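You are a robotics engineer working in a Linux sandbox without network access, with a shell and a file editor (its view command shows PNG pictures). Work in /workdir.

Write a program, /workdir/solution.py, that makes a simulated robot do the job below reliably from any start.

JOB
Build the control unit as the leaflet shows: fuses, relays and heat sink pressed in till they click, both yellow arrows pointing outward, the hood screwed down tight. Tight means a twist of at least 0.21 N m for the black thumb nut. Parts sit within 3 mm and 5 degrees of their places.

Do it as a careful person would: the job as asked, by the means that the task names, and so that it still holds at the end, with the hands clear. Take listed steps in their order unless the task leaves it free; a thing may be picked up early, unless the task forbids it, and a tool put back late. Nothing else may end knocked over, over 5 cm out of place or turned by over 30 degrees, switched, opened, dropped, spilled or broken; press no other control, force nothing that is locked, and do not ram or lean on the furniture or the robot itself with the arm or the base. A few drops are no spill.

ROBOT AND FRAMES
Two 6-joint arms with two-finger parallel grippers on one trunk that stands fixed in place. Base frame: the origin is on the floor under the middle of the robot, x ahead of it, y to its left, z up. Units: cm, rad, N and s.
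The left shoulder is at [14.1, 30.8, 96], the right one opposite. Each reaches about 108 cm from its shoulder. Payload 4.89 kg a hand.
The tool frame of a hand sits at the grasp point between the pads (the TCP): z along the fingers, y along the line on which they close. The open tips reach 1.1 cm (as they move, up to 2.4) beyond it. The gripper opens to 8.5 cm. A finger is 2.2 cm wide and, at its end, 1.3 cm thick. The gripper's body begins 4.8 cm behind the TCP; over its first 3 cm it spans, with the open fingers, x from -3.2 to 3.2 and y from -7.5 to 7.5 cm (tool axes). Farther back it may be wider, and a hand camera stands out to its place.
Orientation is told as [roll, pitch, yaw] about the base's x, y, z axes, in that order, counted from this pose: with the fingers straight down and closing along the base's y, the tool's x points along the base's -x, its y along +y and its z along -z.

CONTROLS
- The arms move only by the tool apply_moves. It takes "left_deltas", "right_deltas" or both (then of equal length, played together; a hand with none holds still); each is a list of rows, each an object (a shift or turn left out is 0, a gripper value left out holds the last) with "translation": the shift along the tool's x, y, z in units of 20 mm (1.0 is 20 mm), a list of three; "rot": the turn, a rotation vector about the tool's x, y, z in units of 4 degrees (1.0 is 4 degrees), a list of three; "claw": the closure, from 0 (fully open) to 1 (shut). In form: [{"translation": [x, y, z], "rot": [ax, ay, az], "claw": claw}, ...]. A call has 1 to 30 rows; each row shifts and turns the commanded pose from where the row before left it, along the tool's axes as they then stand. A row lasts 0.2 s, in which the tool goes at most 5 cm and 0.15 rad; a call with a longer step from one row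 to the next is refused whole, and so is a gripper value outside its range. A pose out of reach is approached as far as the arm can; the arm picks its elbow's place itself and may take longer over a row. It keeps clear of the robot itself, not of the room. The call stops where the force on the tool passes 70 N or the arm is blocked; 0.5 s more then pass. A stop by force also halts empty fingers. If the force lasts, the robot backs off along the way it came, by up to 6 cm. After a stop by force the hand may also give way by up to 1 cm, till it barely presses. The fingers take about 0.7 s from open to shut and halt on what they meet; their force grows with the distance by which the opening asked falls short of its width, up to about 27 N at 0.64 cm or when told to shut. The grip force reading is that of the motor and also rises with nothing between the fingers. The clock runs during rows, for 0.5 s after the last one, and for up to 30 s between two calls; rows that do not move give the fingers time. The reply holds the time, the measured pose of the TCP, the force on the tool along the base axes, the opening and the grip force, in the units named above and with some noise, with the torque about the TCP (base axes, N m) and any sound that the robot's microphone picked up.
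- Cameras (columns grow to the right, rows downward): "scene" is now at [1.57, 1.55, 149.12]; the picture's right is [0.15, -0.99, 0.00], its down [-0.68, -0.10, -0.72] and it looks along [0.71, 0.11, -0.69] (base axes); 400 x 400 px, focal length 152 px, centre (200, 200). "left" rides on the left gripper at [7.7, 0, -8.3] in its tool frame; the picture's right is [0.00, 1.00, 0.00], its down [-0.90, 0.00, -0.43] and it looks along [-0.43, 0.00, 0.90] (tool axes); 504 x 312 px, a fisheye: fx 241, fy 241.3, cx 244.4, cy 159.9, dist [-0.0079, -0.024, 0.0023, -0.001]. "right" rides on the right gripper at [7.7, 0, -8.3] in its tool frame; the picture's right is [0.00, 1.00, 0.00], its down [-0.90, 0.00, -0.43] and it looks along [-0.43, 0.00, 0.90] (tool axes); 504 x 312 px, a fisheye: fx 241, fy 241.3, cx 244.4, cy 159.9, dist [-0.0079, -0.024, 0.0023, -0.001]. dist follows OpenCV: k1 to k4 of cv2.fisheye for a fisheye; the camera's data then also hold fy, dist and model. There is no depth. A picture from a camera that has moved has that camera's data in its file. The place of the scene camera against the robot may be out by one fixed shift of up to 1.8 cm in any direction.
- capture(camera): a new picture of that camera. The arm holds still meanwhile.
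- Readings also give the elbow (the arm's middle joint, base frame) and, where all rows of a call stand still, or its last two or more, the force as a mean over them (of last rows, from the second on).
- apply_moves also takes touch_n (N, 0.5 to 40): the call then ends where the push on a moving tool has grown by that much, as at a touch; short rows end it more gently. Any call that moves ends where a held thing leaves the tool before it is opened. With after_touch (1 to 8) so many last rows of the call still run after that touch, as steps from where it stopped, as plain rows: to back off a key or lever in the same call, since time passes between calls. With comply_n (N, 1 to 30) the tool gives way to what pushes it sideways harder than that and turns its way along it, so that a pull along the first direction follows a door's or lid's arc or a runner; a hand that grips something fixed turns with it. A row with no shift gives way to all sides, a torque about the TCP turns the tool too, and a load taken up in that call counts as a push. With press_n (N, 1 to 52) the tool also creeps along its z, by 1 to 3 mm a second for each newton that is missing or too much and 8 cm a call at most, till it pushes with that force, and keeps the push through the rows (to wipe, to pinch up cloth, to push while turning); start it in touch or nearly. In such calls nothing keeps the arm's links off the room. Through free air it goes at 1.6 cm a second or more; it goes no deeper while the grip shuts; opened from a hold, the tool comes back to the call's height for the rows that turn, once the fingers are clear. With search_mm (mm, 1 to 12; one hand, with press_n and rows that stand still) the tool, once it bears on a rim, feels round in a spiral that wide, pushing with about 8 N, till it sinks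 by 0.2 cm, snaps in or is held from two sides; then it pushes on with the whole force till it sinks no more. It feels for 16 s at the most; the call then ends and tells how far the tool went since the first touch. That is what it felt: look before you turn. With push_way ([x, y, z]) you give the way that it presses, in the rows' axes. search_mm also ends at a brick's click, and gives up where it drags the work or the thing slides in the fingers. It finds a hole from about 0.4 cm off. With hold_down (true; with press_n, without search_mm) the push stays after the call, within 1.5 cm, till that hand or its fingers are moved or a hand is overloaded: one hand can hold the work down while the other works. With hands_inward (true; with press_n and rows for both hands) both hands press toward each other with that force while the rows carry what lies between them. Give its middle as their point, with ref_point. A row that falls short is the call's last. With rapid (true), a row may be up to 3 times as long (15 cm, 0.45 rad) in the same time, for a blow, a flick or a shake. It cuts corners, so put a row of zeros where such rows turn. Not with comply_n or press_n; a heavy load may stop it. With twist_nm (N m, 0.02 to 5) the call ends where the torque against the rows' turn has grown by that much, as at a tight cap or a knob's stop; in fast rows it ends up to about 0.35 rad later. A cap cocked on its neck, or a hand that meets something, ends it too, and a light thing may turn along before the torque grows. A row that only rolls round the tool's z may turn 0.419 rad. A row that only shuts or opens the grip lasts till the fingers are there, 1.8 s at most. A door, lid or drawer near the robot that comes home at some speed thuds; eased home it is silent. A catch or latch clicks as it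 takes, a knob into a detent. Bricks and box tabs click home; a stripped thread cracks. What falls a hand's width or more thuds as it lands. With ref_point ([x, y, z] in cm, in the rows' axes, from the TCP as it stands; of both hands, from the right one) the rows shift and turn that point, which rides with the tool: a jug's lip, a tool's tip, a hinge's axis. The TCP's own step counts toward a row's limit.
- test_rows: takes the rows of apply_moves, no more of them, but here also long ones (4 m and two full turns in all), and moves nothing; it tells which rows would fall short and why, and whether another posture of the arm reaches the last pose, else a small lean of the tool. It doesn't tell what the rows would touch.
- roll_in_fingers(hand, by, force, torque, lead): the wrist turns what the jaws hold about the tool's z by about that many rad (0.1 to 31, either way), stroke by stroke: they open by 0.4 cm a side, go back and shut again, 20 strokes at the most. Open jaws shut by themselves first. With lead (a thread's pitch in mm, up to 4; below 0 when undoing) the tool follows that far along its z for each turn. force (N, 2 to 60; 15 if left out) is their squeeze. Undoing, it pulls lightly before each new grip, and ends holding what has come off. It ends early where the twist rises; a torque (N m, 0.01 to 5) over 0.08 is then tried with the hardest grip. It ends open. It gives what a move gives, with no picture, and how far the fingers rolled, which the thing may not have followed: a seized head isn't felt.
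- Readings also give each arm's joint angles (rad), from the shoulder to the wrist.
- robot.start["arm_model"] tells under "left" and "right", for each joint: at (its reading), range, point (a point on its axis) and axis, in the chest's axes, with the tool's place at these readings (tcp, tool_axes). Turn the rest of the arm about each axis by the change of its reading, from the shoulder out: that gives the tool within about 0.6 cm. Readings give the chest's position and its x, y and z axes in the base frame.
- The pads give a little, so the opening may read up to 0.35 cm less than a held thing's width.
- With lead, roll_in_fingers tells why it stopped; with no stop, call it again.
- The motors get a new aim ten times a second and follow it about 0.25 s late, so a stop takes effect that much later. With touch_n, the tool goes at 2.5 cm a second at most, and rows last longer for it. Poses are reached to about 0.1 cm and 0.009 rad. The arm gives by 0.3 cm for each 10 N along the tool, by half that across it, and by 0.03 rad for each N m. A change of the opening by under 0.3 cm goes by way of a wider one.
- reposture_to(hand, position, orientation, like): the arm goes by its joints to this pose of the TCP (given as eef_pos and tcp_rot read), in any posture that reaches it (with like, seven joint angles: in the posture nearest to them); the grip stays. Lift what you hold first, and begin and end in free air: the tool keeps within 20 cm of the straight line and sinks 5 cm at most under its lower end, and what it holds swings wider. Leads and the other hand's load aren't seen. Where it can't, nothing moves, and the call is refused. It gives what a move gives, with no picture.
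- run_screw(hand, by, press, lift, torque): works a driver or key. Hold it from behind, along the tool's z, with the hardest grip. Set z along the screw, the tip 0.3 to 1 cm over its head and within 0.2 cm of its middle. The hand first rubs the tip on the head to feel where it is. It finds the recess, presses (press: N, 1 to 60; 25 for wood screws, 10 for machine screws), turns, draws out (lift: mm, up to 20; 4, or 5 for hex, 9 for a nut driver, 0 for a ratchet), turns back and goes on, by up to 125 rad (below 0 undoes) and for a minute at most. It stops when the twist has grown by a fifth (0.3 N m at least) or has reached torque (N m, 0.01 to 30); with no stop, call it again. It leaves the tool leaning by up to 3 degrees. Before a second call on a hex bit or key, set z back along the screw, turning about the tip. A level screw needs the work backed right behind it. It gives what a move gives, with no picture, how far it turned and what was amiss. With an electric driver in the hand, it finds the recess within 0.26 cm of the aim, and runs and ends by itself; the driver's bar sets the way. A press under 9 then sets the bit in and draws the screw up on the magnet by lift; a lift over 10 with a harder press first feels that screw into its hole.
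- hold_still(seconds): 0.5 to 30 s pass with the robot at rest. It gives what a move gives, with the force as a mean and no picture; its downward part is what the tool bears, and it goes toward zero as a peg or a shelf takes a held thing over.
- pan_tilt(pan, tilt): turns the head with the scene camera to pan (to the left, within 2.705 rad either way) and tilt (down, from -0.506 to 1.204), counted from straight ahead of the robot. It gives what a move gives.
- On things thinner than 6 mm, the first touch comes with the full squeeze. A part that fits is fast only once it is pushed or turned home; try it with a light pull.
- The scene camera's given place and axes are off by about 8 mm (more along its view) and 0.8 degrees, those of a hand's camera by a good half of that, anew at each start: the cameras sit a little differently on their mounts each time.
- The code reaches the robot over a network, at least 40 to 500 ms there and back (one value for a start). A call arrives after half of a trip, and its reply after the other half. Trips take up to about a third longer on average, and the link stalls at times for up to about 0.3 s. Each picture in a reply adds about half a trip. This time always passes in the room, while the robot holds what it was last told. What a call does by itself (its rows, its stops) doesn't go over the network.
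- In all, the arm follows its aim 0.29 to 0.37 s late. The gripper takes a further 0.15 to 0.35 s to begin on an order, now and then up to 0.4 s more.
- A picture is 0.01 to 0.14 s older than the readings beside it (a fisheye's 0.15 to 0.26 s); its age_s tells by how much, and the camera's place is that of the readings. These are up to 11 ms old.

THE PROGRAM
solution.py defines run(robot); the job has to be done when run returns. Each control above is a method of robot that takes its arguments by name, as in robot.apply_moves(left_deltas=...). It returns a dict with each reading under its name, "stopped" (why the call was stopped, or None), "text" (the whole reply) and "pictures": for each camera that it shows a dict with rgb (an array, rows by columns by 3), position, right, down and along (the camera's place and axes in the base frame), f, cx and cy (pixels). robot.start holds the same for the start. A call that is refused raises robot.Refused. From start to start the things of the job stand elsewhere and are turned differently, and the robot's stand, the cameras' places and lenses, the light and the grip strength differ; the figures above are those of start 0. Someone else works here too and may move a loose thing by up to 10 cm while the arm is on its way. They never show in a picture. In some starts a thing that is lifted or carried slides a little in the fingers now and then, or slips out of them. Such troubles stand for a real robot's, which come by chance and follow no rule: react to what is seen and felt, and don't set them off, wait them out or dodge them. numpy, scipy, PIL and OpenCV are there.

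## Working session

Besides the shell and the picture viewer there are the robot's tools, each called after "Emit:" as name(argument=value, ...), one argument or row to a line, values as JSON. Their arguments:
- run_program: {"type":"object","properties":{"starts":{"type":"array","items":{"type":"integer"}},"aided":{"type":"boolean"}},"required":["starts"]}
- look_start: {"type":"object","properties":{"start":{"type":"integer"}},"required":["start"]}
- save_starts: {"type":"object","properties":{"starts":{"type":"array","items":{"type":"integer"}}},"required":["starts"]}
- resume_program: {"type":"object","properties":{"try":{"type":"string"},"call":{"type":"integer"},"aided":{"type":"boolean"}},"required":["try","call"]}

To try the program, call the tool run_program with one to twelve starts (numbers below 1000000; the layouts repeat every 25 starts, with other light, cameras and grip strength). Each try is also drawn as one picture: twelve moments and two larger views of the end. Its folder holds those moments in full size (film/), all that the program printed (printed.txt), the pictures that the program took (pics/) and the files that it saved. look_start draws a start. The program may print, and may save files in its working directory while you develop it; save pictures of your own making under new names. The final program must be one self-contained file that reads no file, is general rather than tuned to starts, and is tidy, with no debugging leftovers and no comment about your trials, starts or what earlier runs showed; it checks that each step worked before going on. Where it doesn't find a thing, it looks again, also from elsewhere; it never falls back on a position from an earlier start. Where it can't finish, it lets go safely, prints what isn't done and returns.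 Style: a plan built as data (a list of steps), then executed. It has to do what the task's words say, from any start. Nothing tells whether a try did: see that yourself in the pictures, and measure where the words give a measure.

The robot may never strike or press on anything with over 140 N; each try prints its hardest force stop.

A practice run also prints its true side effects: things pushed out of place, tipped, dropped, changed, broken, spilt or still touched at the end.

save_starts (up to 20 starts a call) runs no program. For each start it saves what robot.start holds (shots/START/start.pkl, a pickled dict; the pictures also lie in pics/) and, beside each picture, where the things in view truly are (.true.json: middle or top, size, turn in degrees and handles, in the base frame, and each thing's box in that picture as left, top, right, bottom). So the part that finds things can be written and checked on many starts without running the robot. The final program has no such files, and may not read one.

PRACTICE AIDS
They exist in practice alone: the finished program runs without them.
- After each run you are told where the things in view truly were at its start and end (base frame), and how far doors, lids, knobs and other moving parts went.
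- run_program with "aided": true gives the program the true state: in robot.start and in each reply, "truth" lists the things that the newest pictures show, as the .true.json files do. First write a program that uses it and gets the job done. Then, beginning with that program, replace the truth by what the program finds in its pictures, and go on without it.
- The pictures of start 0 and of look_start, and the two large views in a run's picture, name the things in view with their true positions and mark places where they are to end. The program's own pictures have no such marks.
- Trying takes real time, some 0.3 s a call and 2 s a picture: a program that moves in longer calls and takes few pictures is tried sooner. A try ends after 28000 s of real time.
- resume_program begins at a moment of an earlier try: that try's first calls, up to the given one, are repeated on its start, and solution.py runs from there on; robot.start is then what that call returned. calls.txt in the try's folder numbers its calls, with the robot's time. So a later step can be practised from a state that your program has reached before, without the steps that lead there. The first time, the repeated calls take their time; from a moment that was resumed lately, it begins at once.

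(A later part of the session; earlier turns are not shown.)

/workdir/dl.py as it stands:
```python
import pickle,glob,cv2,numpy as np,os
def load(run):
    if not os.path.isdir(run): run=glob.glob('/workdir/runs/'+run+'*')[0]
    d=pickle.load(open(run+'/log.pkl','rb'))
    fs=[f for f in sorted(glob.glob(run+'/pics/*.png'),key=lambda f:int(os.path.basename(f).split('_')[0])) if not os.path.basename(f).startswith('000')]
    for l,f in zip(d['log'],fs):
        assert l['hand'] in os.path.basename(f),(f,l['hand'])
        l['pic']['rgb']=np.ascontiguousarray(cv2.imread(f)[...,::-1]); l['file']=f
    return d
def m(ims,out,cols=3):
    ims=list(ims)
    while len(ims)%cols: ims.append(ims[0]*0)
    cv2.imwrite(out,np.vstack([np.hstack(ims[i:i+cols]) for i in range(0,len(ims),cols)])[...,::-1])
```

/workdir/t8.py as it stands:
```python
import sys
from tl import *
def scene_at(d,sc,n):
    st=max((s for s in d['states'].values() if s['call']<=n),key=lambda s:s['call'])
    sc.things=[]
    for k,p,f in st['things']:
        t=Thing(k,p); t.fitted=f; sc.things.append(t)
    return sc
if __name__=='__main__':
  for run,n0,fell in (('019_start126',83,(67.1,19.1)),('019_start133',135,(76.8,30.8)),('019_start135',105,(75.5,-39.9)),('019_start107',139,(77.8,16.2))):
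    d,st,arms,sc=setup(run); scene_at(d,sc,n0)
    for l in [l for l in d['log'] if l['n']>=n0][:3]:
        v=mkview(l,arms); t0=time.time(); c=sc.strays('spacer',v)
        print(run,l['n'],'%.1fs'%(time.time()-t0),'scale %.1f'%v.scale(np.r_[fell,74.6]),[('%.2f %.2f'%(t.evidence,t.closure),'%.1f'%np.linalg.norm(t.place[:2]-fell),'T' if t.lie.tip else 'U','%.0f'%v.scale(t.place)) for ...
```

Emit:
run_program(
  starts=[155,156,157,158,159,160,161,162,163,164,165,166],
  aided=true,
)

```text
start 155: the program ran to its end; ended at 1420 s after 451 calls; force stops 0; side effects: none; picture: runs/026_start155/film.png
truly, at the start (base frame, cm): control board middle [73.3, 54.6, 75.4], turned -167.0 degrees; white spacer middle [70.2, 3.0, 74.6], turned 164.0 degrees; white spacer middle [83.6, 47.4, 74.6], turned -149.0 degrees; cooling fan middle [70.5, -22.1, 76.5], turned -46.0 degrees; mains inlet middle [90.2, -15.6, 75.6], turned 91.0 degrees; clear hood middle [93.9, 3.2, 78.7], turned 86.0 degrees; cartridge fuse middle [87.8, 41.4, 75.3], turned -92.0 degrees; cartridge fuse middle [92.6, 41.2, 75.3], turned -92.0 degrees; plug-in relay middle [81.2, 40.5, 75.2], turned -88.0 degrees; plug-in relay middle [66.8, 43.3, 75.2], turned -99.0 degrees; heat sink middle [91.4, 55.0, 75.2], turned -2.0 degrees; black thumb nut middle [67.2, -12.8, 74.9], turned 35.0 degrees; black thumb nut middle [74.4, -0.1, 74.9], turned -78.0 degrees; steel chassis middle [74.7, 21.0, 77.9], turned -90.0 degrees
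truly, at the end (base frame, cm): control board middle [74.8, 20.9, 77.3], turned -90.0 degrees; cooling fan middle [74.8, 30.8, 77.2], turned -90.0 degrees; mains inlet middle [74.9, 11.4, 76.3], turned -90.0 degrees; clear hood middle [74.8, 20.9, 79.4], turned 90.0 degrees; cartridge fuse middle [74.3, 17.3, 77.0], turned 90.0 degrees; cartridge fuse middle [71.8, 17.3, 77.0], turned 90.0 degrees; plug-in relay middle [76.8, 25.8, 77.3], turned 90.0 degrees; plug-in relay middle [72.8, 25.8, 77.3], turned 90.0 degrees; heat sink middle [77.7, 17.5, 77.3], turned -90.0 degrees; black thumb nut middle [79.2, 12.2, 81.4], turned -12.0 degrees; black thumb nut middle [70.3, 29.8, 81.4], turned -102.0 degrees; blue power relay middle [69.0, -66.6, 76.7], turned 180.0 degrees
The control unit is built.
|spa t0.04 |spa t1.52 p0.07 |spa t0.08 |spa t1.94 p0.45 p0.04 |boa t0.05 |fus t0.35 p0.25 snap p-0.08 |fus t0.33 p0.17 snap p-0.14 |sin snap t0.06 |rel TROUBLE(relay has slipped out) fell [-15.1   5.3   1.2] tilt 0 EXAM(0.56/0.0/0.00) t0.53 snap p0.08 |rel snap t0.05 |inl down SLID0.85 t0.07 |fan t0.10 |hoo t0.11 |nut t0.70 r37.9 |nut t1.28 p1.25 p0.86 r38.8
real 1437 s, cpu 133 s, calls 451, pictures 136, clock 1420.2

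start 156: the program ran to its end; ended at 1313 s after 470 calls; force stops 0; side effects: none; picture: runs/026_start156/film.png
truly, at the start (base frame, cm): control board middle [70.1, 45.0, 75.4], turned 93.0 degrees; white spacer middle [90.7, 49.4, 74.6], turned 24.0 degrees; white spacer middle [63.0, 24.9, 74.6], turned 130.0 degrees; white spacer middle [63.2, 12.1, 74.6], turned 164.0 degrees; cooling fan middle [86.0, 12.5, 76.5], turned -124.0 degrees; mains inlet middle [71.5, -23.3, 75.6], turned 47.0 degrees; clear hood middle [88.1, -19.8, 78.7], turned 107.0 degrees; cartridge fuse middle [83.0, 40.2, 75.3], turned -108.0 degrees; cartridge fuse middle [87.6, 38.7, 75.3], turned -108.0 degrees; plug-in relay middle [79.4, 52.3, 75.2], turned 2.0 degrees; heat sink middle [73.4, 58.8, 75.2], turned -34.0 degrees; black thumb nut middle [97.0, 12.3, 74.9], turned -90.0 degrees; black thumb nut middle [75.1, -5.6, 74.9], turned -147.0 degrees; steel chassis middle [74.7, 21.0, 77.9], turned -90.0 degrees; fuse rest middle [85.2, 39.5, 74.6], turned -108.0 degrees
truly, at the end (base frame, cm): control board middle [74.8, 21.0, 77.3], turned -90.0 degrees; cooling fan middle [74.7, 30.9, 77.2], turned -90.0 degrees; mains inlet middle [74.7, 11.5, 76.3], turned -90.0 degrees; clear hood middle [74.8, 21.0, 79.4], turned 90.0 degrees; cartridge fuse middle [74.3, 17.4, 77.0], turned 90.0 degrees; cartridge fuse middle [71.8, 17.3, 76.9], turned 90.0 degrees; plug-in relay middle [72.8, 25.9, 77.3], turned -90.0 degrees; plug-in relay middle [76.8, 25.9, 77.3], turned 90.0 degrees; heat sink middle [77.7, 17.6, 77.3], turned -90.0 degrees; black thumb nut middle [70.3, 29.8, 81.4], turned -105.0 degrees; black thumb nut middle [79.1,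 12.2, 81.4], turned -161.0 degrees; blue power relay middle [69.0, -66.6, 76.7], turned 180.0 degrees
The control unit is built.
|spa t0.52 p0.06 |spa t0.11 |spa t2.11 p1.66 p0.06 |spa t2.07 p1.32 p0.08 |boa t1.04 p0.06 |fus t0.46 p0.40 p0.28 probe t0.35 p0.08 snap p-0.07 |fus t0.42 p0.26 snap p-0.12 |sin snap t0.06 |rel t0.59 snap p0.08 |rel snap t0.06 |inl down t0.90 p0.88 p0.12 |fan t0.09 |hoo t0.13 |nut down t1.26 p0.70 r38.0 |nut t0.69 r38.0
real 1422 s, cpu 136 s, calls 470, pictures 142, clock 1313.0

start 157: the program ran to its end; ended at 1311 s after 444 calls; force stops 0; side effects: none; picture: runs/026_start157/film.png
truly, at the start (base frame, cm): control board middle [73.9, 45.8, 75.4], turned 48.0 degrees; white spacer middle [60.5, 37.8, 74.6], turned 14.0 degrees; white spacer middle [61.7, 17.5, 74.6], turned -36.0 degrees; cooling fan middle [66.5, -9.9, 76.5], turned 135.0 degrees; mains inlet middle [91.7, 22.8, 75.6], turned -56.0 degrees; clear hood middle [90.2, -12.3, 78.7], turned 170.0 degrees; cartridge fuse middle [88.7, 33.3, 75.3], turned -109.0 degrees; cartridge fuse middle [93.3, 31.7, 75.3], turned -109.0 degrees; plug-in relay middle [102.2, 50.2, 75.2], turned 142.0 degrees; plug-in relay middle [81.1, 62.4, 75.2], turned -89.0 degrees; heat sink middle [91.3, 52.4, 75.2], turned 112.0 degrees; black thumb nut middle [67.0, -26.8, 74.9], turned -152.0 degrees; black thumb nut middle [66.3, 0.8, 74.9], turned -127.0 degrees; steel chassis middle [74.7, 21.0, 77.9], turned -90.0 degrees
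truly, at the end (base frame, cm): control board middle [74.7, 20.9, 77.3], turned -90.0 degrees; cooling fan middle [74.6, 30.8, 77.2], turned -90.0 degrees; mains inlet middle [74.7, 11.4, 76.3], turned -90.0 degrees; clear hood middle [74.7, 20.9, 79.4], turned 90.0 degrees; cartridge fuse middle [74.2, 17.2, 77.0], turned 90.0 degrees; cartridge fuse middle [71.7, 17.3, 77.0], turned 90.0 degrees; plug-in relay middle [76.7, 25.8, 77.3], turned 90.0 degrees; plug-in relay middle [72.7, 25.8, 77.3], turned 90.0 degrees; heat sink middle [77.6, 17.5, 77.3], turned 90.0 degrees; black thumb nut middle [79.1, 12.2, 81.4], turned -150.0 degrees; black thumb nut middle [70.2, 29.7, 81.4], turned -130.0 degrees; blue power relay middle [69.0, -66.6, 76.7], turned 180.0 degrees
The control unit is built.
|spa t0.06 |spa down t0.08 |spa t0.07 |spa down t0.05 |boa t0.07 |fus t0.35 p0.20 snap p-0.07 |fus t0.38 p0.23 snap p-0.10 |sin snap t0.07 |rel down snap t0.08 |rel snap t0.06 |inl t0.09 |fan t0.07 |hoo t0.16 |nut t1.19 p0.68 r37.9 |nut down t1.24 p0.68 r37.9
real 1362 s, cpu 109 s, calls 444, pictures 129, clock 1310.5

start 158: the program ran to its end; ended at 1259 s after 437 calls; force stops 0; side effects: none; picture: runs/026_start158/film.png
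truly, at the start (base frame, cm): control board middle [75.8, 52.1, 75.4], turned 86.0 degrees; white spacer middle [70.4, 15.5, 74.6], turned 24.0 degrees; white spacer middle [75.4, 3.0, 74.6], turned -128.0 degrees; white spacer middle [64.4, 21.8, 74.6], turned -102.0 degrees; cooling fan middle [75.4, -13.2, 76.5], turned 22.0 degrees; mains inlet middle [65.3, -10.3, 75.6], turned 141.0 degrees; clear hood middle [94.3, -6.8, 78.7], turned 93.0 degrees; cartridge fuse middle [86.9, 48.0, 75.3], turned -97.0 degrees; cartridge fuse middle [91.6, 47.4, 75.3], turned -97.0 degrees; plug-in relay middle [79.5, 73.7, 75.2], turned 118.0 degrees; plug-in relay middle [95.6, 71.7, 75.2], turned -171.0 degrees; heat sink middle [70.8, 63.7, 75.2], turned 130.0 degrees; black thumb nut middle [73.0, 9.5, 74.9], turned -57.0 degrees; steel chassis middle [74.7, 31.0, 77.9], turned -90.0 degrees
truly, at the end (base frame, cm): control board middle [74.6, 31.2, 77.3], turned -90.0 degrees; cooling fan middle [74.7, 41.0, 77.2], turned -90.0 degrees; mains inlet middle [74.6, 21.6, 76.3], turned -90.0 degrees; clear hood middle [74.6, 31.3, 79.4], turned -90.0 degrees; cartridge fuse middle [74.1, 27.7, 77.0], turned 90.0 degrees; cartridge fuse middle [71.6, 27.5, 77.0], turned -90.0 degrees; plug-in relay middle [76.6, 36.1, 77.3], turned 89.0 degrees; plug-in relay middle [72.6, 36.1, 77.3], turned -90.0 degrees; heat sink middle [77.5, 27.8, 77.3], turned 90.0 degrees; black thumb nut middle [70.3, 40.0, 81.4], turned -152.0 degrees; black thumb nut middle [79.0, 22.3, 81.4], turned -73.0 degrees; blue power relay middle [69.0, -56.6, 76.7], turned 180.0 degrees
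The control unit is built.
|spa t1.07 p0.25 |spa t0.05 |spa t2.09 p0.05 |spa TROUBLE(spacer is not where it was) EXAM(0.45/0.0/0.00) t2.08 p0.07 |boa t0.09 |fus t0.34 p0.17 snap p-0.23 |fus t0.38 p0.26 snap p-0.22 |sin snap t0.05 |rel snap t0.09 |rel down snap t0.08 |inl t0.89 p0.05 |fan t1.16 p0.06 |hoo t0.97 p0.09 |nut SLID0.45 t1.21 p0.69 r38.6 |nut t1.33 p0.71 r38.6
real 1368 s, cpu 115 s, calls 437, pictures 131, clock 1258.5

start 159: the program ran to its end; ended at 1281 s after 425 calls; force stops 0; side effects: none; picture: runs/026_start159/film.png
truly, at the start (base frame, cm): control board middle [59.5, -14.8, 75.4], turned 130.0 degrees; white spacer middle [72.2, -16.9, 74.6], turned -103.0 degrees; white spacer middle [72.9, -38.8, 74.6], turned 43.0 degrees; white spacer middle [84.7, -52.2, 74.6], turned 21.0 degrees; cooling fan middle [100.7, -51.7, 76.5], turned 132.0 degrees; mains inlet middle [92.1, -42.3, 75.6], turned 152.0 degrees; clear hood middle [110.4, -35.6, 78.7], turned -38.0 degrees; cartridge fuse middle [87.1, -11.9, 75.3], turned -41.0 degrees; cartridge fuse middle [90.2, -8.3, 75.3], turned -41.0 degrees; plug-in relay middle [73.7, -3.3, 75.2], turned 90.0 degrees; plug-in relay middle [50.4, 1.0, 75.2], turned -145.0 degrees; heat sink middle [70.7, -7.7, 75.2], turned -22.0 degrees; black thumb nut middle [81.9, -46.6, 74.9], turned -117.0 degrees; black thumb nut middle [107.7, -59.2, 74.9], turned 68.0 degrees; steel chassis middle [80.4, -31.3, 77.9], turned -45.0 degrees; fuse rest middle [88.6, -10.2, 74.6], turned -41.0 degrees
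truly, at the end (base frame, cm): control board middle [80.4, -31.4, 77.3], turned -45.0 degrees; white spacer middle [87.4, -32.7, 75.3], turned 171.0 degrees; white spacer middle [78.9, -24.3, 75.3], turned -117.0 degrees; white spacer middle [73.3, -30.0, 75.3], turned 44.0 degrees; cooling fan middle [73.4, -24.5, 77.2], turned -45.0 degrees; mains inlet middle [87.2, -38.0, 76.3], turned -44.0 degrees; clear hood middle [80.5, -31.3, 79.4], turned -44.0 degrees; cartridge fuse middle [82.6, -34.3, 77.0], turned -45.0 degrees; cartridge fuse middle [80.9, -36.1, 77.0], turned -45.0 degrees; plug-in relay middle [75.5, -29.4, 77.3], turned 136.0 degrees; heat sink middle [84.9, -31.7, 77.3], turned 136.0 degrees; black thumb nut middle [71.0, -28.3, 81.4], turned 166.0 degrees
The control unit is built.
missed-hood |spa t0.04 |spa t0.06 |spa down t0.04 |spa t0.05 |boa t0.89 p0.06 |fus t0.37 p0.23 snap p-0.06 |fus t0.38 p0.24 snap p-0.06 |sin snap t0.07 |rel snap t0.08 |rel snap t0.08 |inl t0.89 p0.08 |fan down t1.03 p0.04 |hoo t0.13 |nut t1.34 p0.82 p0.70 r37.9 |nut down t1.30 p0.70 r38.1
real 1366 s, cpu 108 s, calls 425, pictures 127, clock 1280.8

start 160: the program ran to its end; ended at 1184 s after 418 calls; force stops 0; side effects: none; picture: runs/026_start160/film.png
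truly, at the start (base frame, cm): control board middle [56.0, -22.3, 75.4], turned 66.0 degrees; white spacer middle [67.4, -49.0, 74.6], turned -135.0 degrees; cooling fan middle [89.1, -64.7, 76.5], turned -16.0 degrees; mains inlet middle [94.7, -36.4, 75.6], turned 15.0 degrees; clear hood middle [103.8, -52.6, 78.7], turned 45.0 degrees; cartridge fuse middle [65.6, -12.6, 75.3], turned -46.0 degrees; cartridge fuse middle [69.1, -9.2, 75.3], turned -46.0 degrees; plug-in relay middle [86.9, -21.7, 75.2], turned -82.0 degrees; plug-in relay middle [60.4, -2.4, 75.2], turned 133.0 degrees; heat sink middle [70.2, 2.8, 75.2], turned 76.0 degrees; black thumb nut middle [83.0, -56.4, 74.9], turned 19.0 degrees; fuse rest middle [67.3, -10.9, 74.6], turned -46.0 degrees; steel chassis middle [73.3, -38.4, 77.9], turned -45.0 degrees
truly, at the end (base frame, cm): control board middle [73.3, -38.3, 77.3], turned -45.0 degrees; white spacer middle [74.7, -45.4, 75.3], turned -157.0 degrees; white spacer middle [66.3, -36.9, 75.3], turned -133.0 degrees; white spacer middle [72.0, -31.2, 75.3], turned 100.0 degrees; cooling fan middle [66.4, -31.5, 77.2], turned -45.0 degrees; mains inlet middle [80.1, -45.2, 76.3], turned -45.0 degrees; clear hood middle [73.4, -38.3, 79.4], turned -45.0 degrees; cartridge fuse middle [75.6, -41.3, 76.9], turned -45.0 degrees; cartridge fuse middle [73.8, -43.0, 77.0], turned -45.0 degrees; plug-in relay middle [71.3, -33.4, 77.3], turned -45.0 degrees; plug-in relay middle [68.5, -36.2, 77.3], turned 135.0 degrees; heat sink middle [77.8, -38.7, 77.3], turned -45.0 degrees; black thumb nut middle [64.0, -35.2, 81.4], turned -134.0 degrees
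The control unit is built.
|spa t2.05 p1.28 p0.09 |spa t0.08 |spa down t2.05 p0.08 |spa t2.04 p2.03 p0.06 |boa SLID0.65 t0.36 p0.27 |fus t0.33 p0.08 snap p-0.14 |fus t0.31 snap p-0.01 |sin snap t0.11 |rel snap t0.07 |rel t0.59 snap p0.07 |inl t0.81 p0.06 |fan t0.11 |hoo t0.13 |nut t1.26 p0.70 r37.9 |nut t1.22 p0.86 p0.61 r38.1
real 1298 s, cpu 107 s, calls 418, pictures 127, clock 1183.6

start 161: the program ran to its end; ended at 1147 s after 413 calls; force stops 0; side effects: none; picture: runs/026_start161/film.png
truly, at the start (base frame, cm): control board middle [49.2, -21.4, 75.4], turned -42.0 degrees; white spacer middle [54.9, -10.0, 74.6], turned 77.0 degrees; cooling fan middle [107.4, -63.7, 76.5], turned -90.0 degrees; mains inlet middle [93.3, -56.1, 75.6], turned 89.0 degrees; clear hood middle [108.2, -41.5, 78.7], turned 134.0 degrees; cartridge fuse middle [74.3, -20.4, 75.3], turned -44.0 degrees; cartridge fuse middle [77.7, -16.9, 75.3], turned -44.0 degrees; plug-in relay middle [62.8, -10.5, 75.2], turned -88.0 degrees; heat sink middle [61.3, -25.3, 75.2], turned 37.0 degrees; black thumb nut middle [67.2, -46.6, 74.9], turned 27.0 degrees; black thumb nut middle [91.5, -30.9, 74.9], turned 168.0 degrees; steel chassis middle [73.3, -38.4, 77.9], turned -45.0 degrees; fuse rest middle [76.0, -18.7, 74.6], turned -44.0 degrees
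truly, at the end (base frame, cm): control board middle [73.3, -38.4, 77.3], turned -45.0 degrees; white spacer middle [66.2, -37.0, 75.3], turned 61.0 degrees; white spacer middle [71.9, -31.3, 75.3], turned 147.0 degrees; white spacer middle [80.4, -39.9, 75.3], turned 88.0 degrees; white spacer middle [74.7, -45.4, 75.3], turned -4.0 degrees; cooling fan middle [66.4, -31.5, 77.2], turned -45.0 degrees; clear hood middle [73.4, -38.4, 79.4], turned 135.0 degrees; cartridge fuse middle [75.6, -41.3, 77.0], turned -45.0 degrees; cartridge fuse middle [73.8, -43.1, 77.0], turned -45.0 degrees; plug-in relay middle [68.4, -36.4, 77.3], turned 136.0 degrees; plug-in relay middle [71.2, -33.5, 77.3], turned -44.0 degrees; heat sink middle [77.8, -38.7, 77.3], turned -45.0 degrees; black thumb nut middle [63.9, -35.3, 81.4], turned -40.0 degrees; black thumb nut middle [82.6, -41.5, 81.4], turned 121.0 degrees
The control unit is built.
|spa t0.07 |spa down t0.06 |spa t0.78 p0.04 |spa t0.07 |boa t0.07 |fus t0.34 p0.22 snap p-0.12 |fus t0.33 p0.20 snap p-0.07 |sin snap t0.08 |rel snap t0.07 |rel snap t0.08 |inl t0.06 |fan down t1.08 p0.09 |hoo t0.16 |nut t0.66 r37.7 |nut t1.41 p1.41 p1.40 probe t0.69 r37.9
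real 1286 s, cpu 109 s, calls 413, pictures 122, clock 1146.8

start 162: the program ran to its end; ended at 3446 s after 1070 calls; force stops 0; side effects: none; picture: runs/026_start162/film.png
truly, at the start (base frame, cm): control board middle [67.1, 48.7, 75.4], turned -109.0 degrees; white spacer middle [77.0, 58.6, 74.6], turned -81.0 degrees; white spacer middle [76.9, -4.0, 74.6], turned 158.0 degrees; white spacer middle [84.0, 28.7, 74.6], turned 123.0 degrees; cooling fan middle [65.6, 4.1, 76.5], turned -112.0 degrees; mains inlet middle [72.2, -12.8, 75.6], turned -179.0 degrees; clear hood middle [92.5, 0.2, 78.7], turned 78.0 degrees; cartridge fuse middle [87.0, 41.8, 75.3], turned -93.0 degrees; cartridge fuse middle [91.8, 41.5, 75.3], turned -93.0 degrees; plug-in relay middle [78.2, 52.1, 75.2], turned -164.0 degrees; plug-in relay middle [103.9, 40.6, 75.2], turned 48.0 degrees; heat sink middle [93.8, 50.8, 75.2], turned 151.0 degrees; black thumb nut middle [78.3, 1.3, 74.9], turned 21.0 degrees; black thumb nut middle [63.2, 26.3, 74.9], turned -172.0 degrees; steel chassis middle [74.7, 21.0, 77.9], turned -90.0 degrees
truly, at the end (base frame, cm): control board middle [74.7, 20.9, 77.3], turned -90.0 degrees; cooling fan middle [74.7, 30.7, 77.2], turned -90.0 degrees; mains inlet middle [74.5, 11.4, 76.3], turned -90.0 degrees; clear hood middle [74.7, 21.0, 79.4], turned -91.0 degrees; cartridge fuse middle [74.2, 17.3, 77.0], turned 90.0 degrees; cartridge fuse middle [71.7, 17.3, 77.0], turned 90.0 degrees; plug-in relay middle [76.7, 25.8, 77.3], turned 90.0 degrees; plug-in relay middle [72.7, 25.8, 77.3], turned -90.0 degrees; heat sink middle [77.6, 17.5, 77.3], turned 90.0 degrees; black thumb nut middle [79.0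, 12.2, 81.4], turned -10.0 degrees; black thumb nut middle [63.2, 26.3, 74.9], turned -172.0 degrees; steel chassis middle [74.6, 21.0, 77.9], turned -90.0 degrees; fuse rest middle [89.4, 41.7, 74.6], turned -93.0 degrees; leaflet middle [117.6, 23.6, 87.3], turned -92.0 degrees; blue power relay middle [69.0, -66.6, 76.7], turned 180.0 degrees
|spa t2.18 p2.05 p1.65 probe t2.01 p0.08 |spa t0.08 |spa t2.12 p2.07 p1.99 probe t1.95 p0.03 |spa t2.02 p0.32 p0.03 |boa t0.07 |fus t0.31 snap p-0.07 |fus t0.34 snap p-0.06 |sin EXAM(0.35/0.0/0.00) snap t0.07 |rel t0.53 snap p0.03 |rel down SLID0.30 snap t0.14 |inl t0.93 p0.92 p0.92 probe t0.04 |fan TROUBLE(fan has slipped out) fell [13.3 -7.7  2.5] tilt 0 EXAM(0.77/3.1/0.00) RIGHT-1.05 down EXAM(0.68/1.6/0.00) down EXAM(0.71/1.6/0.00) RIGHT-1.05 down EXAM(0.76/3.1/0.00) RIGHT-0.91 down EXAM(0.68/1.6/0.00) down EXAM(0.71/1.6/0.00) RIGHT-1.05 down TROUBLE(fan cannot be gripped so that it goe) EXAM(0.77/3.1/0.00) RIGHT-1.05 down EXAM(0.70/1.6/0.00) down EXAM(0.73/1.6/0.00) RIGHT-1.05 down EXAM(0.76/3.1/0.00) RIGHT-0.91 down EXAM(0.70/1.6/0.00) down TROUBLE(fan has slipped out) fell [22.6 -6.1  0.7] tilt 90 EXAM(0.72/1.6/0.00) RIGHT-1.05 down EXAM(0.77/3.1/0.00) RIGHT-1.05 down EXAM(0.70/1.6/0.00) RIGHT-1.05 down EXAM(0.78/3.1/0.00) RIGHT-0.91 down EXAM(0.70/1.6/0.00) down EXAM(0.71/1.6/0.00) RIGHT-1.05 down TROUBLE(fan cannot be gripped so that it goe) EXAM(0.78/3.1/0.00) RIGHT0.79 down EXAM(0.70/1.6/0.00) down EXAM(0.71/1.6/0.00) RIGHT-1.05 down EXAM(0.78/1.6/0.00) RIGHT-0.91 down EXAM(0.73/1.6/0.00) RIGHT-1.05 down EXAM(0.72/3.1/0.00) RIGHT0.79 down TROUBLE(fan cannot be gripped so that it goe) EXAM(0.73/1.6/0.00) RIGHT-0.91 down EXAM(0.75/0.0/0.00) down t0.04 |hoo t0.10 |nut t0.63 r37.9 WALL-LIMIT
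real 3023 s, cpu 594 s, calls 1070, pictures 329, clock 3445.3

start 163: the program ran to its end; ended at 1220 s after 398 calls; force stops 0; side effects: none; picture: runs/026_start163/film.png
truly, at the start (base frame, cm): control board middle [72.6, 51.4, 75.4], turned 81.0 degrees; white spacer middle [94.3, 63.3, 74.6], turned -119.0 degrees; white spacer middle [81.4, 38.1, 74.6], turned 70.0 degrees; cooling fan middle [66.2, -15.7, 76.5], turned 132.0 degrees; mains inlet middle [82.4, 5.3, 75.6], turned 120.0 degrees; clear hood middle [82.8, -18.4, 78.7], turned 87.0 degrees; cartridge fuse middle [91.5, 41.8, 75.3], turned -95.0 degrees; cartridge fuse middle [96.3, 41.4, 75.3], turned -95.0 degrees; plug-in relay middle [84.1, 56.6, 75.2], turned -33.0 degrees; plug-in relay middle [88.3, 65.9, 75.2], turned -37.0 degrees; heat sink middle [91.7, 50.4, 75.2], turned -87.0 degrees; black thumb nut middle [72.9, 1.6, 74.9], turned -172.0 degrees; black thumb nut middle [72.5, -4.2, 74.9], turned -7.0 degrees; steel chassis middle [74.7, 21.0, 77.9], turned -90.0 degrees
truly, at the end (base frame, cm): control board middle [74.7, 21.1, 77.3], turned -90.0 degrees; cooling fan middle [74.7, 30.9, 77.2], turned -90.0 degrees; mains inlet middle [74.7, 11.5, 76.3], turned -90.0 degrees; clear hood middle [74.7, 21.2, 79.4], turned 90.0 degrees; cartridge fuse middle [74.2, 17.5, 77.0], turned 90.0 degrees; cartridge fuse middle [71.7, 17.5, 77.0], turned 90.0 degrees; plug-in relay middle [76.7, 26.0, 77.3], turned -90.0 degrees; plug-in relay middle [72.7, 26.1, 77.3], turned -90.0 degrees; heat sink middle [77.6, 17.7, 77.3], turned 90.0 degrees; black thumb nut middle [70.3, 29.9, 81.4], turned 171.0 degrees; black thumb nut middle [79.1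, 12.3, 81.4], turned -25.0 degrees; blue power relay middle [69.0, -66.6, 76.7], turned 180.0 degrees
The control unit is built.
|spa t0.06 |spa t0.04 |spa down t2.09 p0.43 p0.09 |spa t0.06 |boa t0.11 |fus t0.31 snap p-0.03 |fus t0.36 p0.11 p-0.04 snap p-0.18 |sin snap t0.07 |rel snap t0.07 |rel snap t0.11 |inl t0.25 |fan t0.05 |hoo t1.47 p0.12 |nut t1.30 p1.11 p0.68 r37.9 |nut t1.24 p0.69 r37.9
real 1294 s, cpu 106 s, calls 398, pictures 116, clock 1220.3

start 164: the program ran to its end; ended at 1170 s after 428 calls; force stops 0; side effects: none; picture: runs/026_start164/film.png
truly, at the start (base frame, cm): control board middle [69.5, 5.0, 75.4], turned 10.0 degrees; white spacer middle [71.3, -49.8, 74.6], turned -60.0 degrees; white spacer middle [55.4, -23.0, 74.6], turned 26.0 degrees; white spacer middle [88.7, -41.3, 74.6], turned -117.0 degrees; white spacer middle [72.7, -13.2, 74.6], turned 155.0 degrees; cooling fan middle [76.2, -56.1, 76.5], turned -133.0 degrees; mains inlet middle [91.0, -67.6, 75.6], turned 124.0 degrees; clear hood middle [105.7, -46.4, 78.7], turned -52.0 degrees; cartridge fuse middle [62.1, -13.0, 75.3], turned -45.0 degrees; cartridge fuse middle [65.5, -9.5, 75.3], turned -45.0 degrees; plug-in relay middle [82.2, -15.9, 75.2], turned 142.0 degrees; plug-in relay middle [84.7, -30.5, 75.2], turned 5.0 degrees; heat sink middle [77.3, -24.1, 75.2], turned 73.0 degrees; fuse rest middle [63.7, -11.3, 74.6], turned -45.0 degrees; steel chassis middle [73.3, -38.4, 77.9], turned -45.0 degrees
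truly, at the end (base frame, cm): control board middle [73.4, -38.4, 77.3], turned -45.0 degrees; white spacer middle [66.3, -37.0, 75.3], turned 31.0 degrees; white spacer middle [72.0, -31.3, 75.3], turned 26.0 degrees; white spacer middle [74.8, -45.4, 75.3], turned -118.0 degrees; cooling fan middle [66.4, -31.4, 77.2], turned -45.0 degrees; clear hood middle [73.4, -38.4, 79.4], turned -44.0 degrees; cartridge fuse middle [75.6, -41.3, 77.0], turned -45.0 degrees; cartridge fuse middle [73.7, -43.0, 77.0], turned -45.0 degrees; plug-in relay middle [68.5, -36.3, 77.3], turned 135.0 degrees; plug-in relay middle [71.4, -33.5, 77.3], turned -45.0 degrees; heat sink middle [77.8, -38.7, 77.3], turned -45.0 degrees; black thumb nut middle [64.0, -35.3, 81.4], turned -123.0 degrees
The control unit is built.
|spa t0.05 |spa t2.08 p0.95 p0.05 |spa t0.05 |spa t0.08 |boa t0.06 |fus t0.37 p0.22 snap p-0.05 |fus t0.46 p0.41 p0.37 probe t0.37 snap p-0.01 |sin t0.56 p0.52 p0.49 probe t0.53 p0.49 p0.47 probe snap t0.04 |rel t0.57 snap p0.07 |rel snap t0.07 |inl t0.07 |fan t1.03 p0.04 |hoo t0.11 |nut down t0.75 r37.7 |nut down t1.35 p1.27 p0.67 r38.0
real 1270 s, cpu 89 s, calls 428, pictures 123, clock 1170.4

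start 165: the program ran to its end; ended at 1410 s after 427 calls; force stops 0; side effects: none; picture: runs/026_start165/film.png
truly, at the start (base frame, cm): control board middle [68.7, 44.6, 75.4], turned -93.0 degrees; white spacer middle [84.5, 52.6, 74.6], turned -176.0 degrees; cooling fan middle [72.9, -13.2, 76.5], turned -134.0 degrees; mains inlet middle [73.8, -26.7, 75.6], turned 134.0 degrees; clear hood middle [98.7, -7.6, 78.7], turned -116.0 degrees; cartridge fuse middle [88.9, 41.0, 75.3], turned -90.0 degrees; cartridge fuse middle [93.7, 41.0, 75.3], turned -90.0 degrees; plug-in relay middle [76.6, 56.4, 75.2], turned 137.0 degrees; plug-in relay middle [90.3, 62.3, 75.2], turned 91.0 degrees; heat sink middle [80.7, 46.4, 75.2], turned -179.0 degrees; black thumb nut middle [71.8, -0.9, 74.9], turned -152.0 degrees; black thumb nut middle [76.8, -2.7, 74.9], turned -99.0 degrees; steel chassis middle [74.7, 21.0, 77.9], turned -90.0 degrees
truly, at the end (base frame, cm): control board middle [74.7, 21.0, 77.3], turned -90.0 degrees; cooling fan middle [74.6, 30.9, 77.2], turned -90.0 degrees; mains inlet middle [74.7, 11.5, 76.3], turned -90.0 degrees; clear hood middle [74.7, 21.1, 79.4], turned -90.0 degrees; cartridge fuse middle [74.2, 17.4, 77.0], turned 90.0 degrees; cartridge fuse middle [71.7, 17.4, 77.0], turned 90.0 degrees; plug-in relay middle [76.7, 25.9, 77.3], turned 90.0 degrees; plug-in relay middle [72.7, 25.9, 77.3], turned -90.0 degrees; heat sink middle [77.6, 17.6, 77.3], turned 90.0 degrees; black thumb nut middle [70.3, 29.8, 81.4], turned -152.0 degrees; black thumb nut middle [79.1, 12.2, 81.4], turned -116.0 degrees; blue power relay middle [69.0, -66.6, 76.7], turned 180.0 degrees
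The control unit is built.
|spa t0.05 |spa t0.09 |spa t0.07 |spa t0.64 p0.05 |boa t0.94 p0.07 |fus t0.36 p0.20 snap p-0.11 |fus t0.36 p0.20 snap p-0.09 |sin snap t0.08 |rel TROUBLE(relay is not where it was) EXAM(0.57/0.0/0.00) snap t0.10 |rel snap t0.04 |inl down t0.06 |fan t0.06 |hoo t0.09 |nut t0.66 r38.0 |nut t1.17 p0.67 r37.9
real 1400 s, cpu 122 s, calls 427, pictures 128, clock 1409.8

start 166: the program ran to its end; ended at 1201 s after 405 calls; force stops 0; side effects: none; picture: runs/026_start166/film.png
truly, at the start (base frame, cm): control board middle [45.7, -18.3, 75.4], turned 108.0 degrees; white spacer middle [74.9, -53.0, 74.6], turned -170.0 degrees; white spacer middle [61.5, -17.0, 74.6], turned -69.0 degrees; white spacer middle [82.8, -55.9, 74.6], turned 161.0 degrees; cooling fan middle [85.5, -67.2, 76.5], turned -12.0 degrees; mains inlet middle [91.5, -65.4, 75.6], turned 48.0 degrees; clear hood middle [104.6, -42.9, 78.7], turned 128.0 degrees; cartridge fuse middle [69.7, -11.9, 75.3], turned -46.0 degrees; cartridge fuse middle [73.1, -8.6, 75.3], turned -46.0 degrees; plug-in relay middle [62.5, -22.7, 75.2], turned -9.0 degrees; plug-in relay middle [58.8, 1.4, 75.2], turned 14.0 degrees; heat sink middle [79.7, -29.8, 75.2], turned -59.0 degrees; black thumb nut middle [89.1, -33.3, 74.9], turned -130.0 degrees; black thumb nut middle [102.9, -66.9, 74.9], turned 138.0 degrees; fuse rest middle [71.3, -10.3, 74.6], turned -46.0 degrees; steel chassis middle [73.3, -38.4, 77.9], turned -45.0 degrees
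truly, at the end (base frame, cm): control board middle [73.3, -38.3, 77.3], turned -46.0 degrees; white spacer middle [66.2, -36.8, 75.3], turned 159.0 degrees; white spacer middle [80.3, -39.8, 75.3], turned 16.0 degrees; white spacer middle [71.9, -31.3, 75.3], turned -84.0 degrees; cooling fan middle [66.4, -31.3, 77.2], turned -46.0 degrees; mains inlet middle [79.9, -45.2, 76.3], turned -45.0 degrees; clear hood middle [73.1, -38.4, 79.4], turned 134.0 degrees; cartridge fuse middle [73.7, -43.0, 76.9], turned -46.0 degrees; plug-in relay middle [71.3, -33.4, 77.3], turned -46.0 degrees; plug-in relay middle [68.5, -36.2, 77.3], turned -45.0 degrees; heat sink middle [77.8, -38.7, 77.3], turned -46.0 degrees; black thumb nut middle [63.9, -35.1, 81.4], turned -159.0 degrees
The control unit is built.
|spa t0.07 |spa t0.07 |spa t0.06 |spa t2.05 p0.09 |boa t0.06 |fus t0.31 snap p-0.04 |fus t0.41 p0.23 snap p-0.12 |sin snap t0.09 |rel snap t0.09 |rel snap t0.10 |inl t0.08 |fan t1.16 p1.14 p1.13 probe t1.14 p1.13 p1.13 probe t0.06 |hoo t0.11 |nut t1.30 p0.71 r38.1 |nut down t1.26 p0.70 r37.9
real 1279 s, cpu 92 s, calls 405, pictures 120, clock 1201.3
```

```bash
cd /workdir; cat t10.py t18.py; grep -n "identify\|fell\|step " runs/026_start162/dev.txt | cut -c1-230 | sed -n 8,60p
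```

```text
from tl import *
from t8 import scene_at
_c={}
def ctx(run,n):
    """scene as at call n (loose things that the truth no longer shows near their place are left out), views from n on"""
    if run not in _c: _c[run]=setup('022_start%d'%run if isinstance(run,int) else run)
    d,st,arms,sc=_c[run]; scene_at(d,sc,n)
    return sc,lambda k: mkview(min(d['log'],key=lambda l:abs(l['n']-k)),arms),d
def tr(v,kind,near):
    c=[t for t in v.log['truth'] or [] if KIND.get(t['name'])==kind]
    return min(c,key=lambda t:np.linalg.norm(np.array(t['centre'][:2])-near[:2])) if c else None
from t13 import *
C2=[('023_start104',(538,540,542),'fuse',(72.4,30.3,77.1)),('023_start114',(243,245,247),'spacer',(79.1,-42.0,75.3)),('023_start103',(331,333,335),'fuse',(75.4,32.2,77.2)),('023_start100',(172,174,176),'spacer',(75.9,30.6,75.3)),('023_start109',(227,229,231),'fuse',(88.8,-25.1,74.5)),('023_start104',(486,488,490),'fuse',(83.4,38,74.5))]
if __name__=='__main__':
  ims=[]
  for c in C2:
    sc,vs,kind,at=case(*c); B={}
    def bb(t):
        points = put(t.pose, t.shape.points)
        t.gap=min(sc.clearance(np.c_[points, np.zeros(len(points))]), points[:, 2].min() - sc.level); t.ok=Scene.borne(sc,t); return True
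    sc.borne=bb; others=[t for t in sc.things if t.covers(at,4)]; res=[]
    print(c[:2],[v.log['n'] for v in vs])
    for z in sc.decks(at):
        for lift in PROPS:
            for t in sc.guesses(kind,vs,np.r_[at[:2],z],1.2,lift,others):
                res.append(t); print('    z%.1f %s %s ev %.2f m %.2f slant %.2f gap %.2f %s %s'%(z,lift,'T' if t.lie.tip else 'U',t.evidence,match(t.shape,t.pose,vs,others),slant(t.pose),t.gap,t.ok,t.place.round(2)))
    del sc.borne
    best=max(res,key=lambda t:t.evidence,default=Thing(kind,flat(*at)))
    ims.append(np.vstack([draw(v,[best],S=260,size=best.shape.extent.max()*v.scale(at)+12) for v in vs]))
  cv2.imwrite('/tmp/a.png',np.hstack(ims)[...,::-1])
136:======== step 7 sink cpu 88
138:[237 621s examine sink] identify (np.float64(0.34612036572778837), array([93.762, 50.815, 73.983]), Lie(spin=0, tip=0), np.float64(0.0)) TRUE [93.8, 50.8, 75.2] yaw 151.0 tilt 0
151:======== step 8 relay cpu 96
168:======== step 9 relay cpu 98
188:======== step 10 inlet cpu 102
217:======== step 11 fan cpu 107
224:[356 891s around fan] fell {'name': 'cooling fan', 'centre': [66.9, 7.7, 76.5], 'size': [1.5, 5.0, 5.0], 'yaw': -109.0, 'tilt': 0, 'foot_top_z': [74.0, 79.0]} [68.261 12.272 79.866] [13.329 -7.734  2.517]
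226:[366 942s examine fan] identify (np.float64(0.7689871621542027), array([66.832,  7.783, 73.983]), Lie(spin=0, tip=3.141592653589793), np.float64(0.0)) TRUE [66.9, 7.7, 76.5] yaw -109.0 tilt 0
234:[391 1045s examine fan] identify (np.float64(0.6771494373862597), array([69.844,  2.888, 73.983]), Lie(spin=0, tip=1.5707963267948966), np.float64(0.0)) TRUE [69.9, 2.8, 74.7] yaw -160.0 tilt 90
242:[416 1129s examine fan] identify (np.float64(0.7108564511699111), array([68.423, -0.851, 73.983]), Lie(spin=0, tip=1.5707963267948966), np.float64(0.0)) TRUE [68.5, -0.9, 74.7] yaw -154.0 tilt 90
250:[442 1219s examine fan] identify (np.float64(0.7648591336645932), array([66.852,  1.291, 73.983]), Lie(spin=0, tip=3.141592653589793), np.float64(2.580956827951785e-08)) TRUE [66.8, 1.3, 76.5] yaw 127.0 tilt 180
258:[468 1306s examine fan] identify (np.float64(0.6759816059385519), array([67.128,  0.577, 73.983]), Lie(spin=0, tip=1.5707963267948966), np.float64(1.4901161193847656e-08)) TRUE [67.2, 0.5, 74.7] yaw -59.0 tilt 90
266:[493 1388s examine fan] identify (np.float64(0.7067449423542531), array([67.41 , -1.315, 73.983]), Lie(spin=0, tip=1.5707963267948966), np.float64(0.0)) TRUE [67.5, -1.3, 74.7] yaw -148.0 tilt 90
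275:[522 1487s examine fan] identify (np.float64(0.7690768321384238), array([67.411,  2.082, 73.983]), Lie(spin=0, tip=3.141592653589793), np.float64(0.0)) 
283:[547 1571s examine fan] identify (np.float64(0.6964387894580113), array([67.191,  1.122, 73.983]), Lie(spin=0, tip=1.5707963267948966), np.float64(0.0)) TRUE [67.2, 1.2, 74.7] yaw 96.0 tilt 90
291:[573 1658s examine fan] identify (np.float64(0.7309743966158209), array([67.567, -2.747, 73.983]), Lie(spin=0, tip=1.5707963267948966), np.float64(0.0)) TRUE [67.6, -2.8, 74.7] yaw -52.0 tilt 90
299:[599 1745s examine fan] identify (np.float64(0.7563220897054788), array([67.54 ,  0.696, 73.983]), Lie(spin=0, tip=3.141592653589793), np.float64(1.4901161193847656e-08)) TRUE [67.5, 0.7, 76.5] yaw -54.0 tilt 0
307:[625 1837s examine fan] identify (np.float64(0.6957727101360849), array([67.984,  0.258, 73.983]), Lie(spin=0, tip=1.5707963267948966), np.float64(0.0)) TRUE [68.1, 0.2, 74.7] yaw -84.0 tilt 90
315:[640 1876s around fan] fell {'name': 'cooling fan', 'centre': [68.5, -1.6, 74.7], 'size': [1.5, 5.0, 5.0], 'yaw': 124.0, 'tilt': 90, 'foot_top_z': [74.0, 75.5]} [68.439 -1.723 76.251] [22.631 -6.149  0.717]
317:[650 1920s examine fan] identify (np.float64(0.7152645299643366), array([68.426, -1.539, 73.983]), Lie(spin=0, tip=1.5707963267948966), np.float64(1.4901161193847656e-08)) TRUE [68.5, -1.6, 74.7] yaw 124.0 tilt 90
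325:[676 2006s examine fan] identify (np.float64(0.7738643841033627), array([67.274,  0.632, 73.983]), Lie(spin=0, tip=3.141592653589793), np.float64(0.0)) TRUE [67.2, 0.7, 76.5] yaw -60.0 tilt 0
333:[702 2101s examine fan] identify (np.float64(0.7039280687398195), array([67.627,  0.029, 73.983]), Lie(spin=0, tip=1.5707963267948966), np.float64(1.4901161193847656e-08)) TRUE [67.7, 0.0, 74.7] yaw -150.0 tilt 90
341:[728 2187s examine fan] identify (np.float64(0.776580383743269), array([67.854,  3.636, 73.983]), Lie(spin=0, tip=3.141592653589793), np.float64(0.0)) TRUE [67.8, 3.7, 76.5] yaw -60.0 tilt 0
349:[754 2276s examine fan] identify (np.float64(0.6967865198789212), array([67.136,  1.642, 73.983]), Lie(spin=0, tip=1.5707963267948966), np.float64(0.0)) TRUE [67.2, 1.6, 74.7] yaw -26.0 tilt 90
357:[779 2358s examine fan] identify (np.float64(0.7142071313331553), array([67.506, -0.335, 73.983]), Lie(spin=0, tip=1.5707963267948966), np.float64(0.0)) TRUE [67.6, -0.4, 74.7] yaw -158.0 tilt 90
366:[808 2452s examine fan] identify (np.float64(0.778411853140289), array([66.41 ,  2.008, 73.983]), Lie(spin=0, tip=3.141592653589793), np.float64(0.0)) TRUE [66.4, 2.0, 76.5] yaw -62.0 tilt 0
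374:[834 2540s examine fan] identify (np.float64(0.6995811546568791), array([67.398,  1.234, 73.983]), Lie(spin=0, tip=1.5707963267948966), np.float64(2.1073424255447017e-08)) TRUE [67.5, 1.2, 74.7] yaw 8.0 tilt 90
382:[858 2619s examine fan] identify (np.float64(0.7098588720493191), array([67.821, -0.661, 73.983]), Lie(spin=0, tip=1.5707963267948966), np.float64(0.0)) TRUE [67.9, -0.7, 74.7] yaw -57.0 tilt 90
390:[884 2706s examine fan] identify (np.float64(0.7772907765672097), array([66.739,  1.758, 73.983]), Lie(spin=1.5707963267948966, tip=1.5707963267948966), np.float64(0.0)) TRUE [66.7, 1.8, 76.5] yaw 118.0 tilt 180
398:[910 2805s examine fan] identify (np.float64(0.7345035766321457), array([66.594,  4.075, 73.983]), Lie(spin=1.5707963267948966, tip=1.5707963267948966), np.float64(0.0)) TRUE [66.7, 4.1, 76.5] yaw -138.0 tilt 90
406:[936 2908s examine fan] identify (np.float64(0.7170403371753407), array([66.558,  4.748, 73.983]), Lie(spin=0, tip=3.141592653589793), np.float64(0.0)) 
415:[966 3009s examine fan] identify (np.float64(0.7309173427221862), array([68.49 , -4.852, 73.983]), Lie(spin=0, tip=1.5707963267948966), np.float64(0.0)) TRUE [68.5, -4.8, 74.7] yaw 118.0 tilt 90
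423:[992 3092s examine fan] identify (np.float64(0.7461744725716599), array([66.877, -6.668, 73.983]), Lie(spin=0, tip=0), np.float64(0.0)) TRUE [67.0, -6.7, 76.5] yaw 47.0 tilt 0
444:======== step 12 hood cpu 587
464:======== step 13 nut cpu 592
```

```bash
cd /workdir && cat tl.py show.py; grep -c identify runs/*/dev.txt | grep -v ":0"
```

```text
import os,glob,pickle,json,sys,time
for f in sorted(glob.glob('/workdir/src/*.py')): exec(compile(open(f).read(),f,'exec'))
from dl import load,m
np.set_printoptions(precision=3,suppress=True,linewidth=200)
class FakeArm:
    def __init__(s,lens=None): s.lens=np.eye(4) if lens is None else nudge(np.array(lens)); s.opening=8.5; s.calibrated=lens is not None
def mkview(l,arms):
    a=arms[l['hand']]; a.opening=l['last'][l['hand']+'_gripper_width']; v=View(a,l['pic']); v.log=l; return v
NAMES={'board':'control board','spacer':'white spacer','fan':'cooling fan','inlet':'mains inlet','hood':'clear hood','fuse':'cartridge fuse','relay':'plug-in relay','sink':'heat sink','nut':'black thumb nut','rest':'fuse rest','chassis':'steel chassis','leaflet':'leaflet'}
KIND={v:k for k,v in NAMES.items()}
def truthing(t):
    k=KIND.get(t['name'])
    if not k: return None
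    T=flat(*t['centre'][:2],t['centre'][2] if k=='fuse' else t['foot_top_z'][0],np.radians(t['yaw']))
    if k=='leaflet': T=T@flat(0,-9.65,0)
    return Thing(k,T)
def draw(view,things,size=None,S=500,others=(),at=None):
    uvs=[visible_edges(t.shape,t.pose,view,[o for o in others if o is not t])[1] for t in things]; uv=np.vstack(uvs+[np.zeros((0,2))])
    if at is not None: c=np.array(at); h=size
    elif len(uv): c=(uv.min(0)+uv.max(0))/2; h=size or (np.ptp(uv,axis=0).max()/2+8)
    else: c=view.centre; h=160
    f=S/(2*h); M=np.array([[f,0,S/2-f*c[0]],[0,f,S/2-f*c[1]]])
    im=cv2.warpAffine(view.data['rgb'],M,(S,S),flags=cv2.INTER_CUBIC)
    for k,uv in enumerate(uvs):
        for a in uv@M[:,:2].T+M[:,2]: cv2.circle(im,tuple(map(int,np.round(a))),1,[(255,0,0),(0,255,255),(255,0,255)][k%3],-1)
    return im

def report(scene,truth):
    T=[t for t in map(truthing,truth) if t]; used=set(); out=[]
    for t in scene.things:
        c=[(np.linalg.norm(t.place[:2]-u.place[:2]),i) for i,u in enumerate(T) if u.kind==t.kind]
        d,i=min(c) if c else (99,0)
        if d<2.5:
            used.add(i); out.append('%s %.1f/%.0f e%.1f'%(t.kind,d,np.degrees(wrap(heading(t.pose)-heading(T[i].pose)+(np.pi if t.kind=='fan' else 0),t.period or 1e-9)),t.evidence))
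        else: out.append('**FALSE %s %s e%.2f'%(t.kind,t.place.round(1),t.evidence))
    out+=['**MISSED %s %s'%(u.kind,u.place.round(1)) for i,u in enumerate(T) if i not in used]
    return '; '.join(out)
def alltruth(L):
    seen={}
    for l in L:
        for t in l['truth'] or []: seen[(t['name'],round(t['centre'][0]),round(t['centre'][1]))]=t
    return list(seen.values())
ALLSPOTS=False
def log(*a): pass
def tag(*a): pass
def brag(*a): pass
def keep(**a): pass
def induce(*a): pass
def fell(*a): return ""
class FakeRobot:
    def __init__(s,n): s.start=pickle.load(open(f'/workdir/shots/{n}/start.pkl','rb'))
def layout(n):
    seen={}
    for f in glob.glob(f'/workdir/shots/{n}/**/*.true.json',recursive=True):
        d=json.load(open(f)); d=d if isinstance(d,list) else d.get('things',d.get('truth'))
        for t in d: seen[(t['name'],tuple(t['centre']))]=t
    out=[u for u in map(truthing,seen.values()) if u]
    for u in out:
        if u.kind=='fan': u.pose=u.pose@flat(0,0,0,np.pi)
    return out
def fake_builder(n):
    b=Builder(FakeRobot(n)); b.scene=sc=Scene(*find_bench(b.robot.start['pictures']['scene']))
    sc.things=layout(n)
    if not sc.all('chassis'): sc.things.append(Thing('chassis',flat(74.7,26,74,-np.pi/2) if n not in (14,21) else flat(73.3,-38.4,74,-np.pi/4)))
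    ch=sc.all('chassis')[0]; ch.fitted=True
    if not sc.all('leaflet'): sc.things.append(Thing('leaflet',ch.pose@flat(8,31.5,0)))
    b.arms.sort(key=lambda a:a.stretch(frame(ch.place,DOWN)))
    return b
def truthing(t):
    k=KIND.get(t['name'])
    if not k: return None
    T=flat(*t['centre'][:2],t['centre'][2] if k=='fuse' else t['foot_top_z'][0],np.radians(t['yaw'])+(np.pi if k=='fan' else 0))
    if k=='leaflet': T=T@flat(0,-9.65,0)
    u=Thing(k,T); u.tilt=t.get('tilt',0); return u
def setup(run):
    """scene with true loose things at the start, arms with calibrated lenses, log"""
    d=load(run); st=d['states'][min(d['states'])]; last=d['states'][max(d['states'])]
    arms={s:FakeArm() for s in ('left','right')}
    for s,L in zip(('left','right'),last['lens']): arms[s].lens=L; arms[s].calibrated=not np.allclose(L,np.eye(4))
    sc=Scene(st['bench'],st['size']); sc.level=st['level']
    return d,st,arms,sc
"""python show.py RUN n1 n2 ... : zoomed pictures by call number"""
import sys
from dl import *
d=load(sys.argv[1]); o=dict(a.split('=') for a in sys.argv[2:] if '=' in a); ns=[int(a) for a in sys.argv[2:] if '=' not in a]
h=int(o.get('h',110)); S=int(o.get('s',480)); cy=int(o.get('cy',175)); cx=int(o.get('cx',246))
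ims=[]
for n in ns:
    l=min(d['log'],key=lambda l:abs(l['n']-n)); f=S/(2*h)
    im=cv2.warpAffine(l['pic']['rgb'],np.array([[f,0,S/2-f*cx],[0,f,S/2-f*cy]]),(S,S),flags=cv2.INTER_CUBIC)
    cv2.putText(im,'%d %s'%(l['n'],l['tag']),(4,16),0,0.55,(255,0,0),2); ims.append(im)
m(ims,o.get('out','/tmp/a.png'),int(o.get('cols',4)))
runs/020_start100/dev.txt:51
runs/020_start102/dev.txt:14
runs/020_start103/dev.txt:21
runs/020_start114/dev.txt:17
runs/022_start103/dev.txt:2
runs/022_start104/dev.txt:1
runs/022_start105/dev.txt:7
runs/022_start106/dev.txt:14
runs/022_start107/dev.txt:5
runs/022_start133/dev.txt:1
runs/022_start135/dev.txt:2
runs/023_start100/dev.txt:16
runs/023_start102/dev.txt:7
runs/023_start103/dev.txt:6
runs/023_start104/dev.txt:13
runs/023_start105/dev.txt:1
runs/023_start107/dev.txt:1
runs/023_start109/dev.txt:9
runs/023_start114/dev.txt:14
runs/023_start133/dev.txt:1
runs/024_start102/dev.txt:16
runs/024_start103/dev.txt:12
runs/024_start104/dev.txt:11
runs/024_start105/dev.txt:7
runs/024_start106/dev.txt:5
runs/024_start108/dev.txt:3
runs/024_start114/dev.txt:14
runs/024_start137/dev.txt:3
runs/024_start138/dev.txt:3
runs/024_start141/dev.txt:4
runs/025_start145/dev.txt:1
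runs/025_start146/dev.txt:1
runs/025_start150/dev.txt:1
runs/025_start153/dev.txt:7
runs/026_start155/dev.txt:1
runs/026_start158/dev.txt:1
runs/026_start162/dev.txt:26
runs/026_start165/dev.txt:1
```

```bash
cd /workdir && python show.py 026_start162 362 364 366 387 389 391 412 414 416 880 882 884 h=70 cy=160 s=300 cols=6
```

```text
(no output)
```

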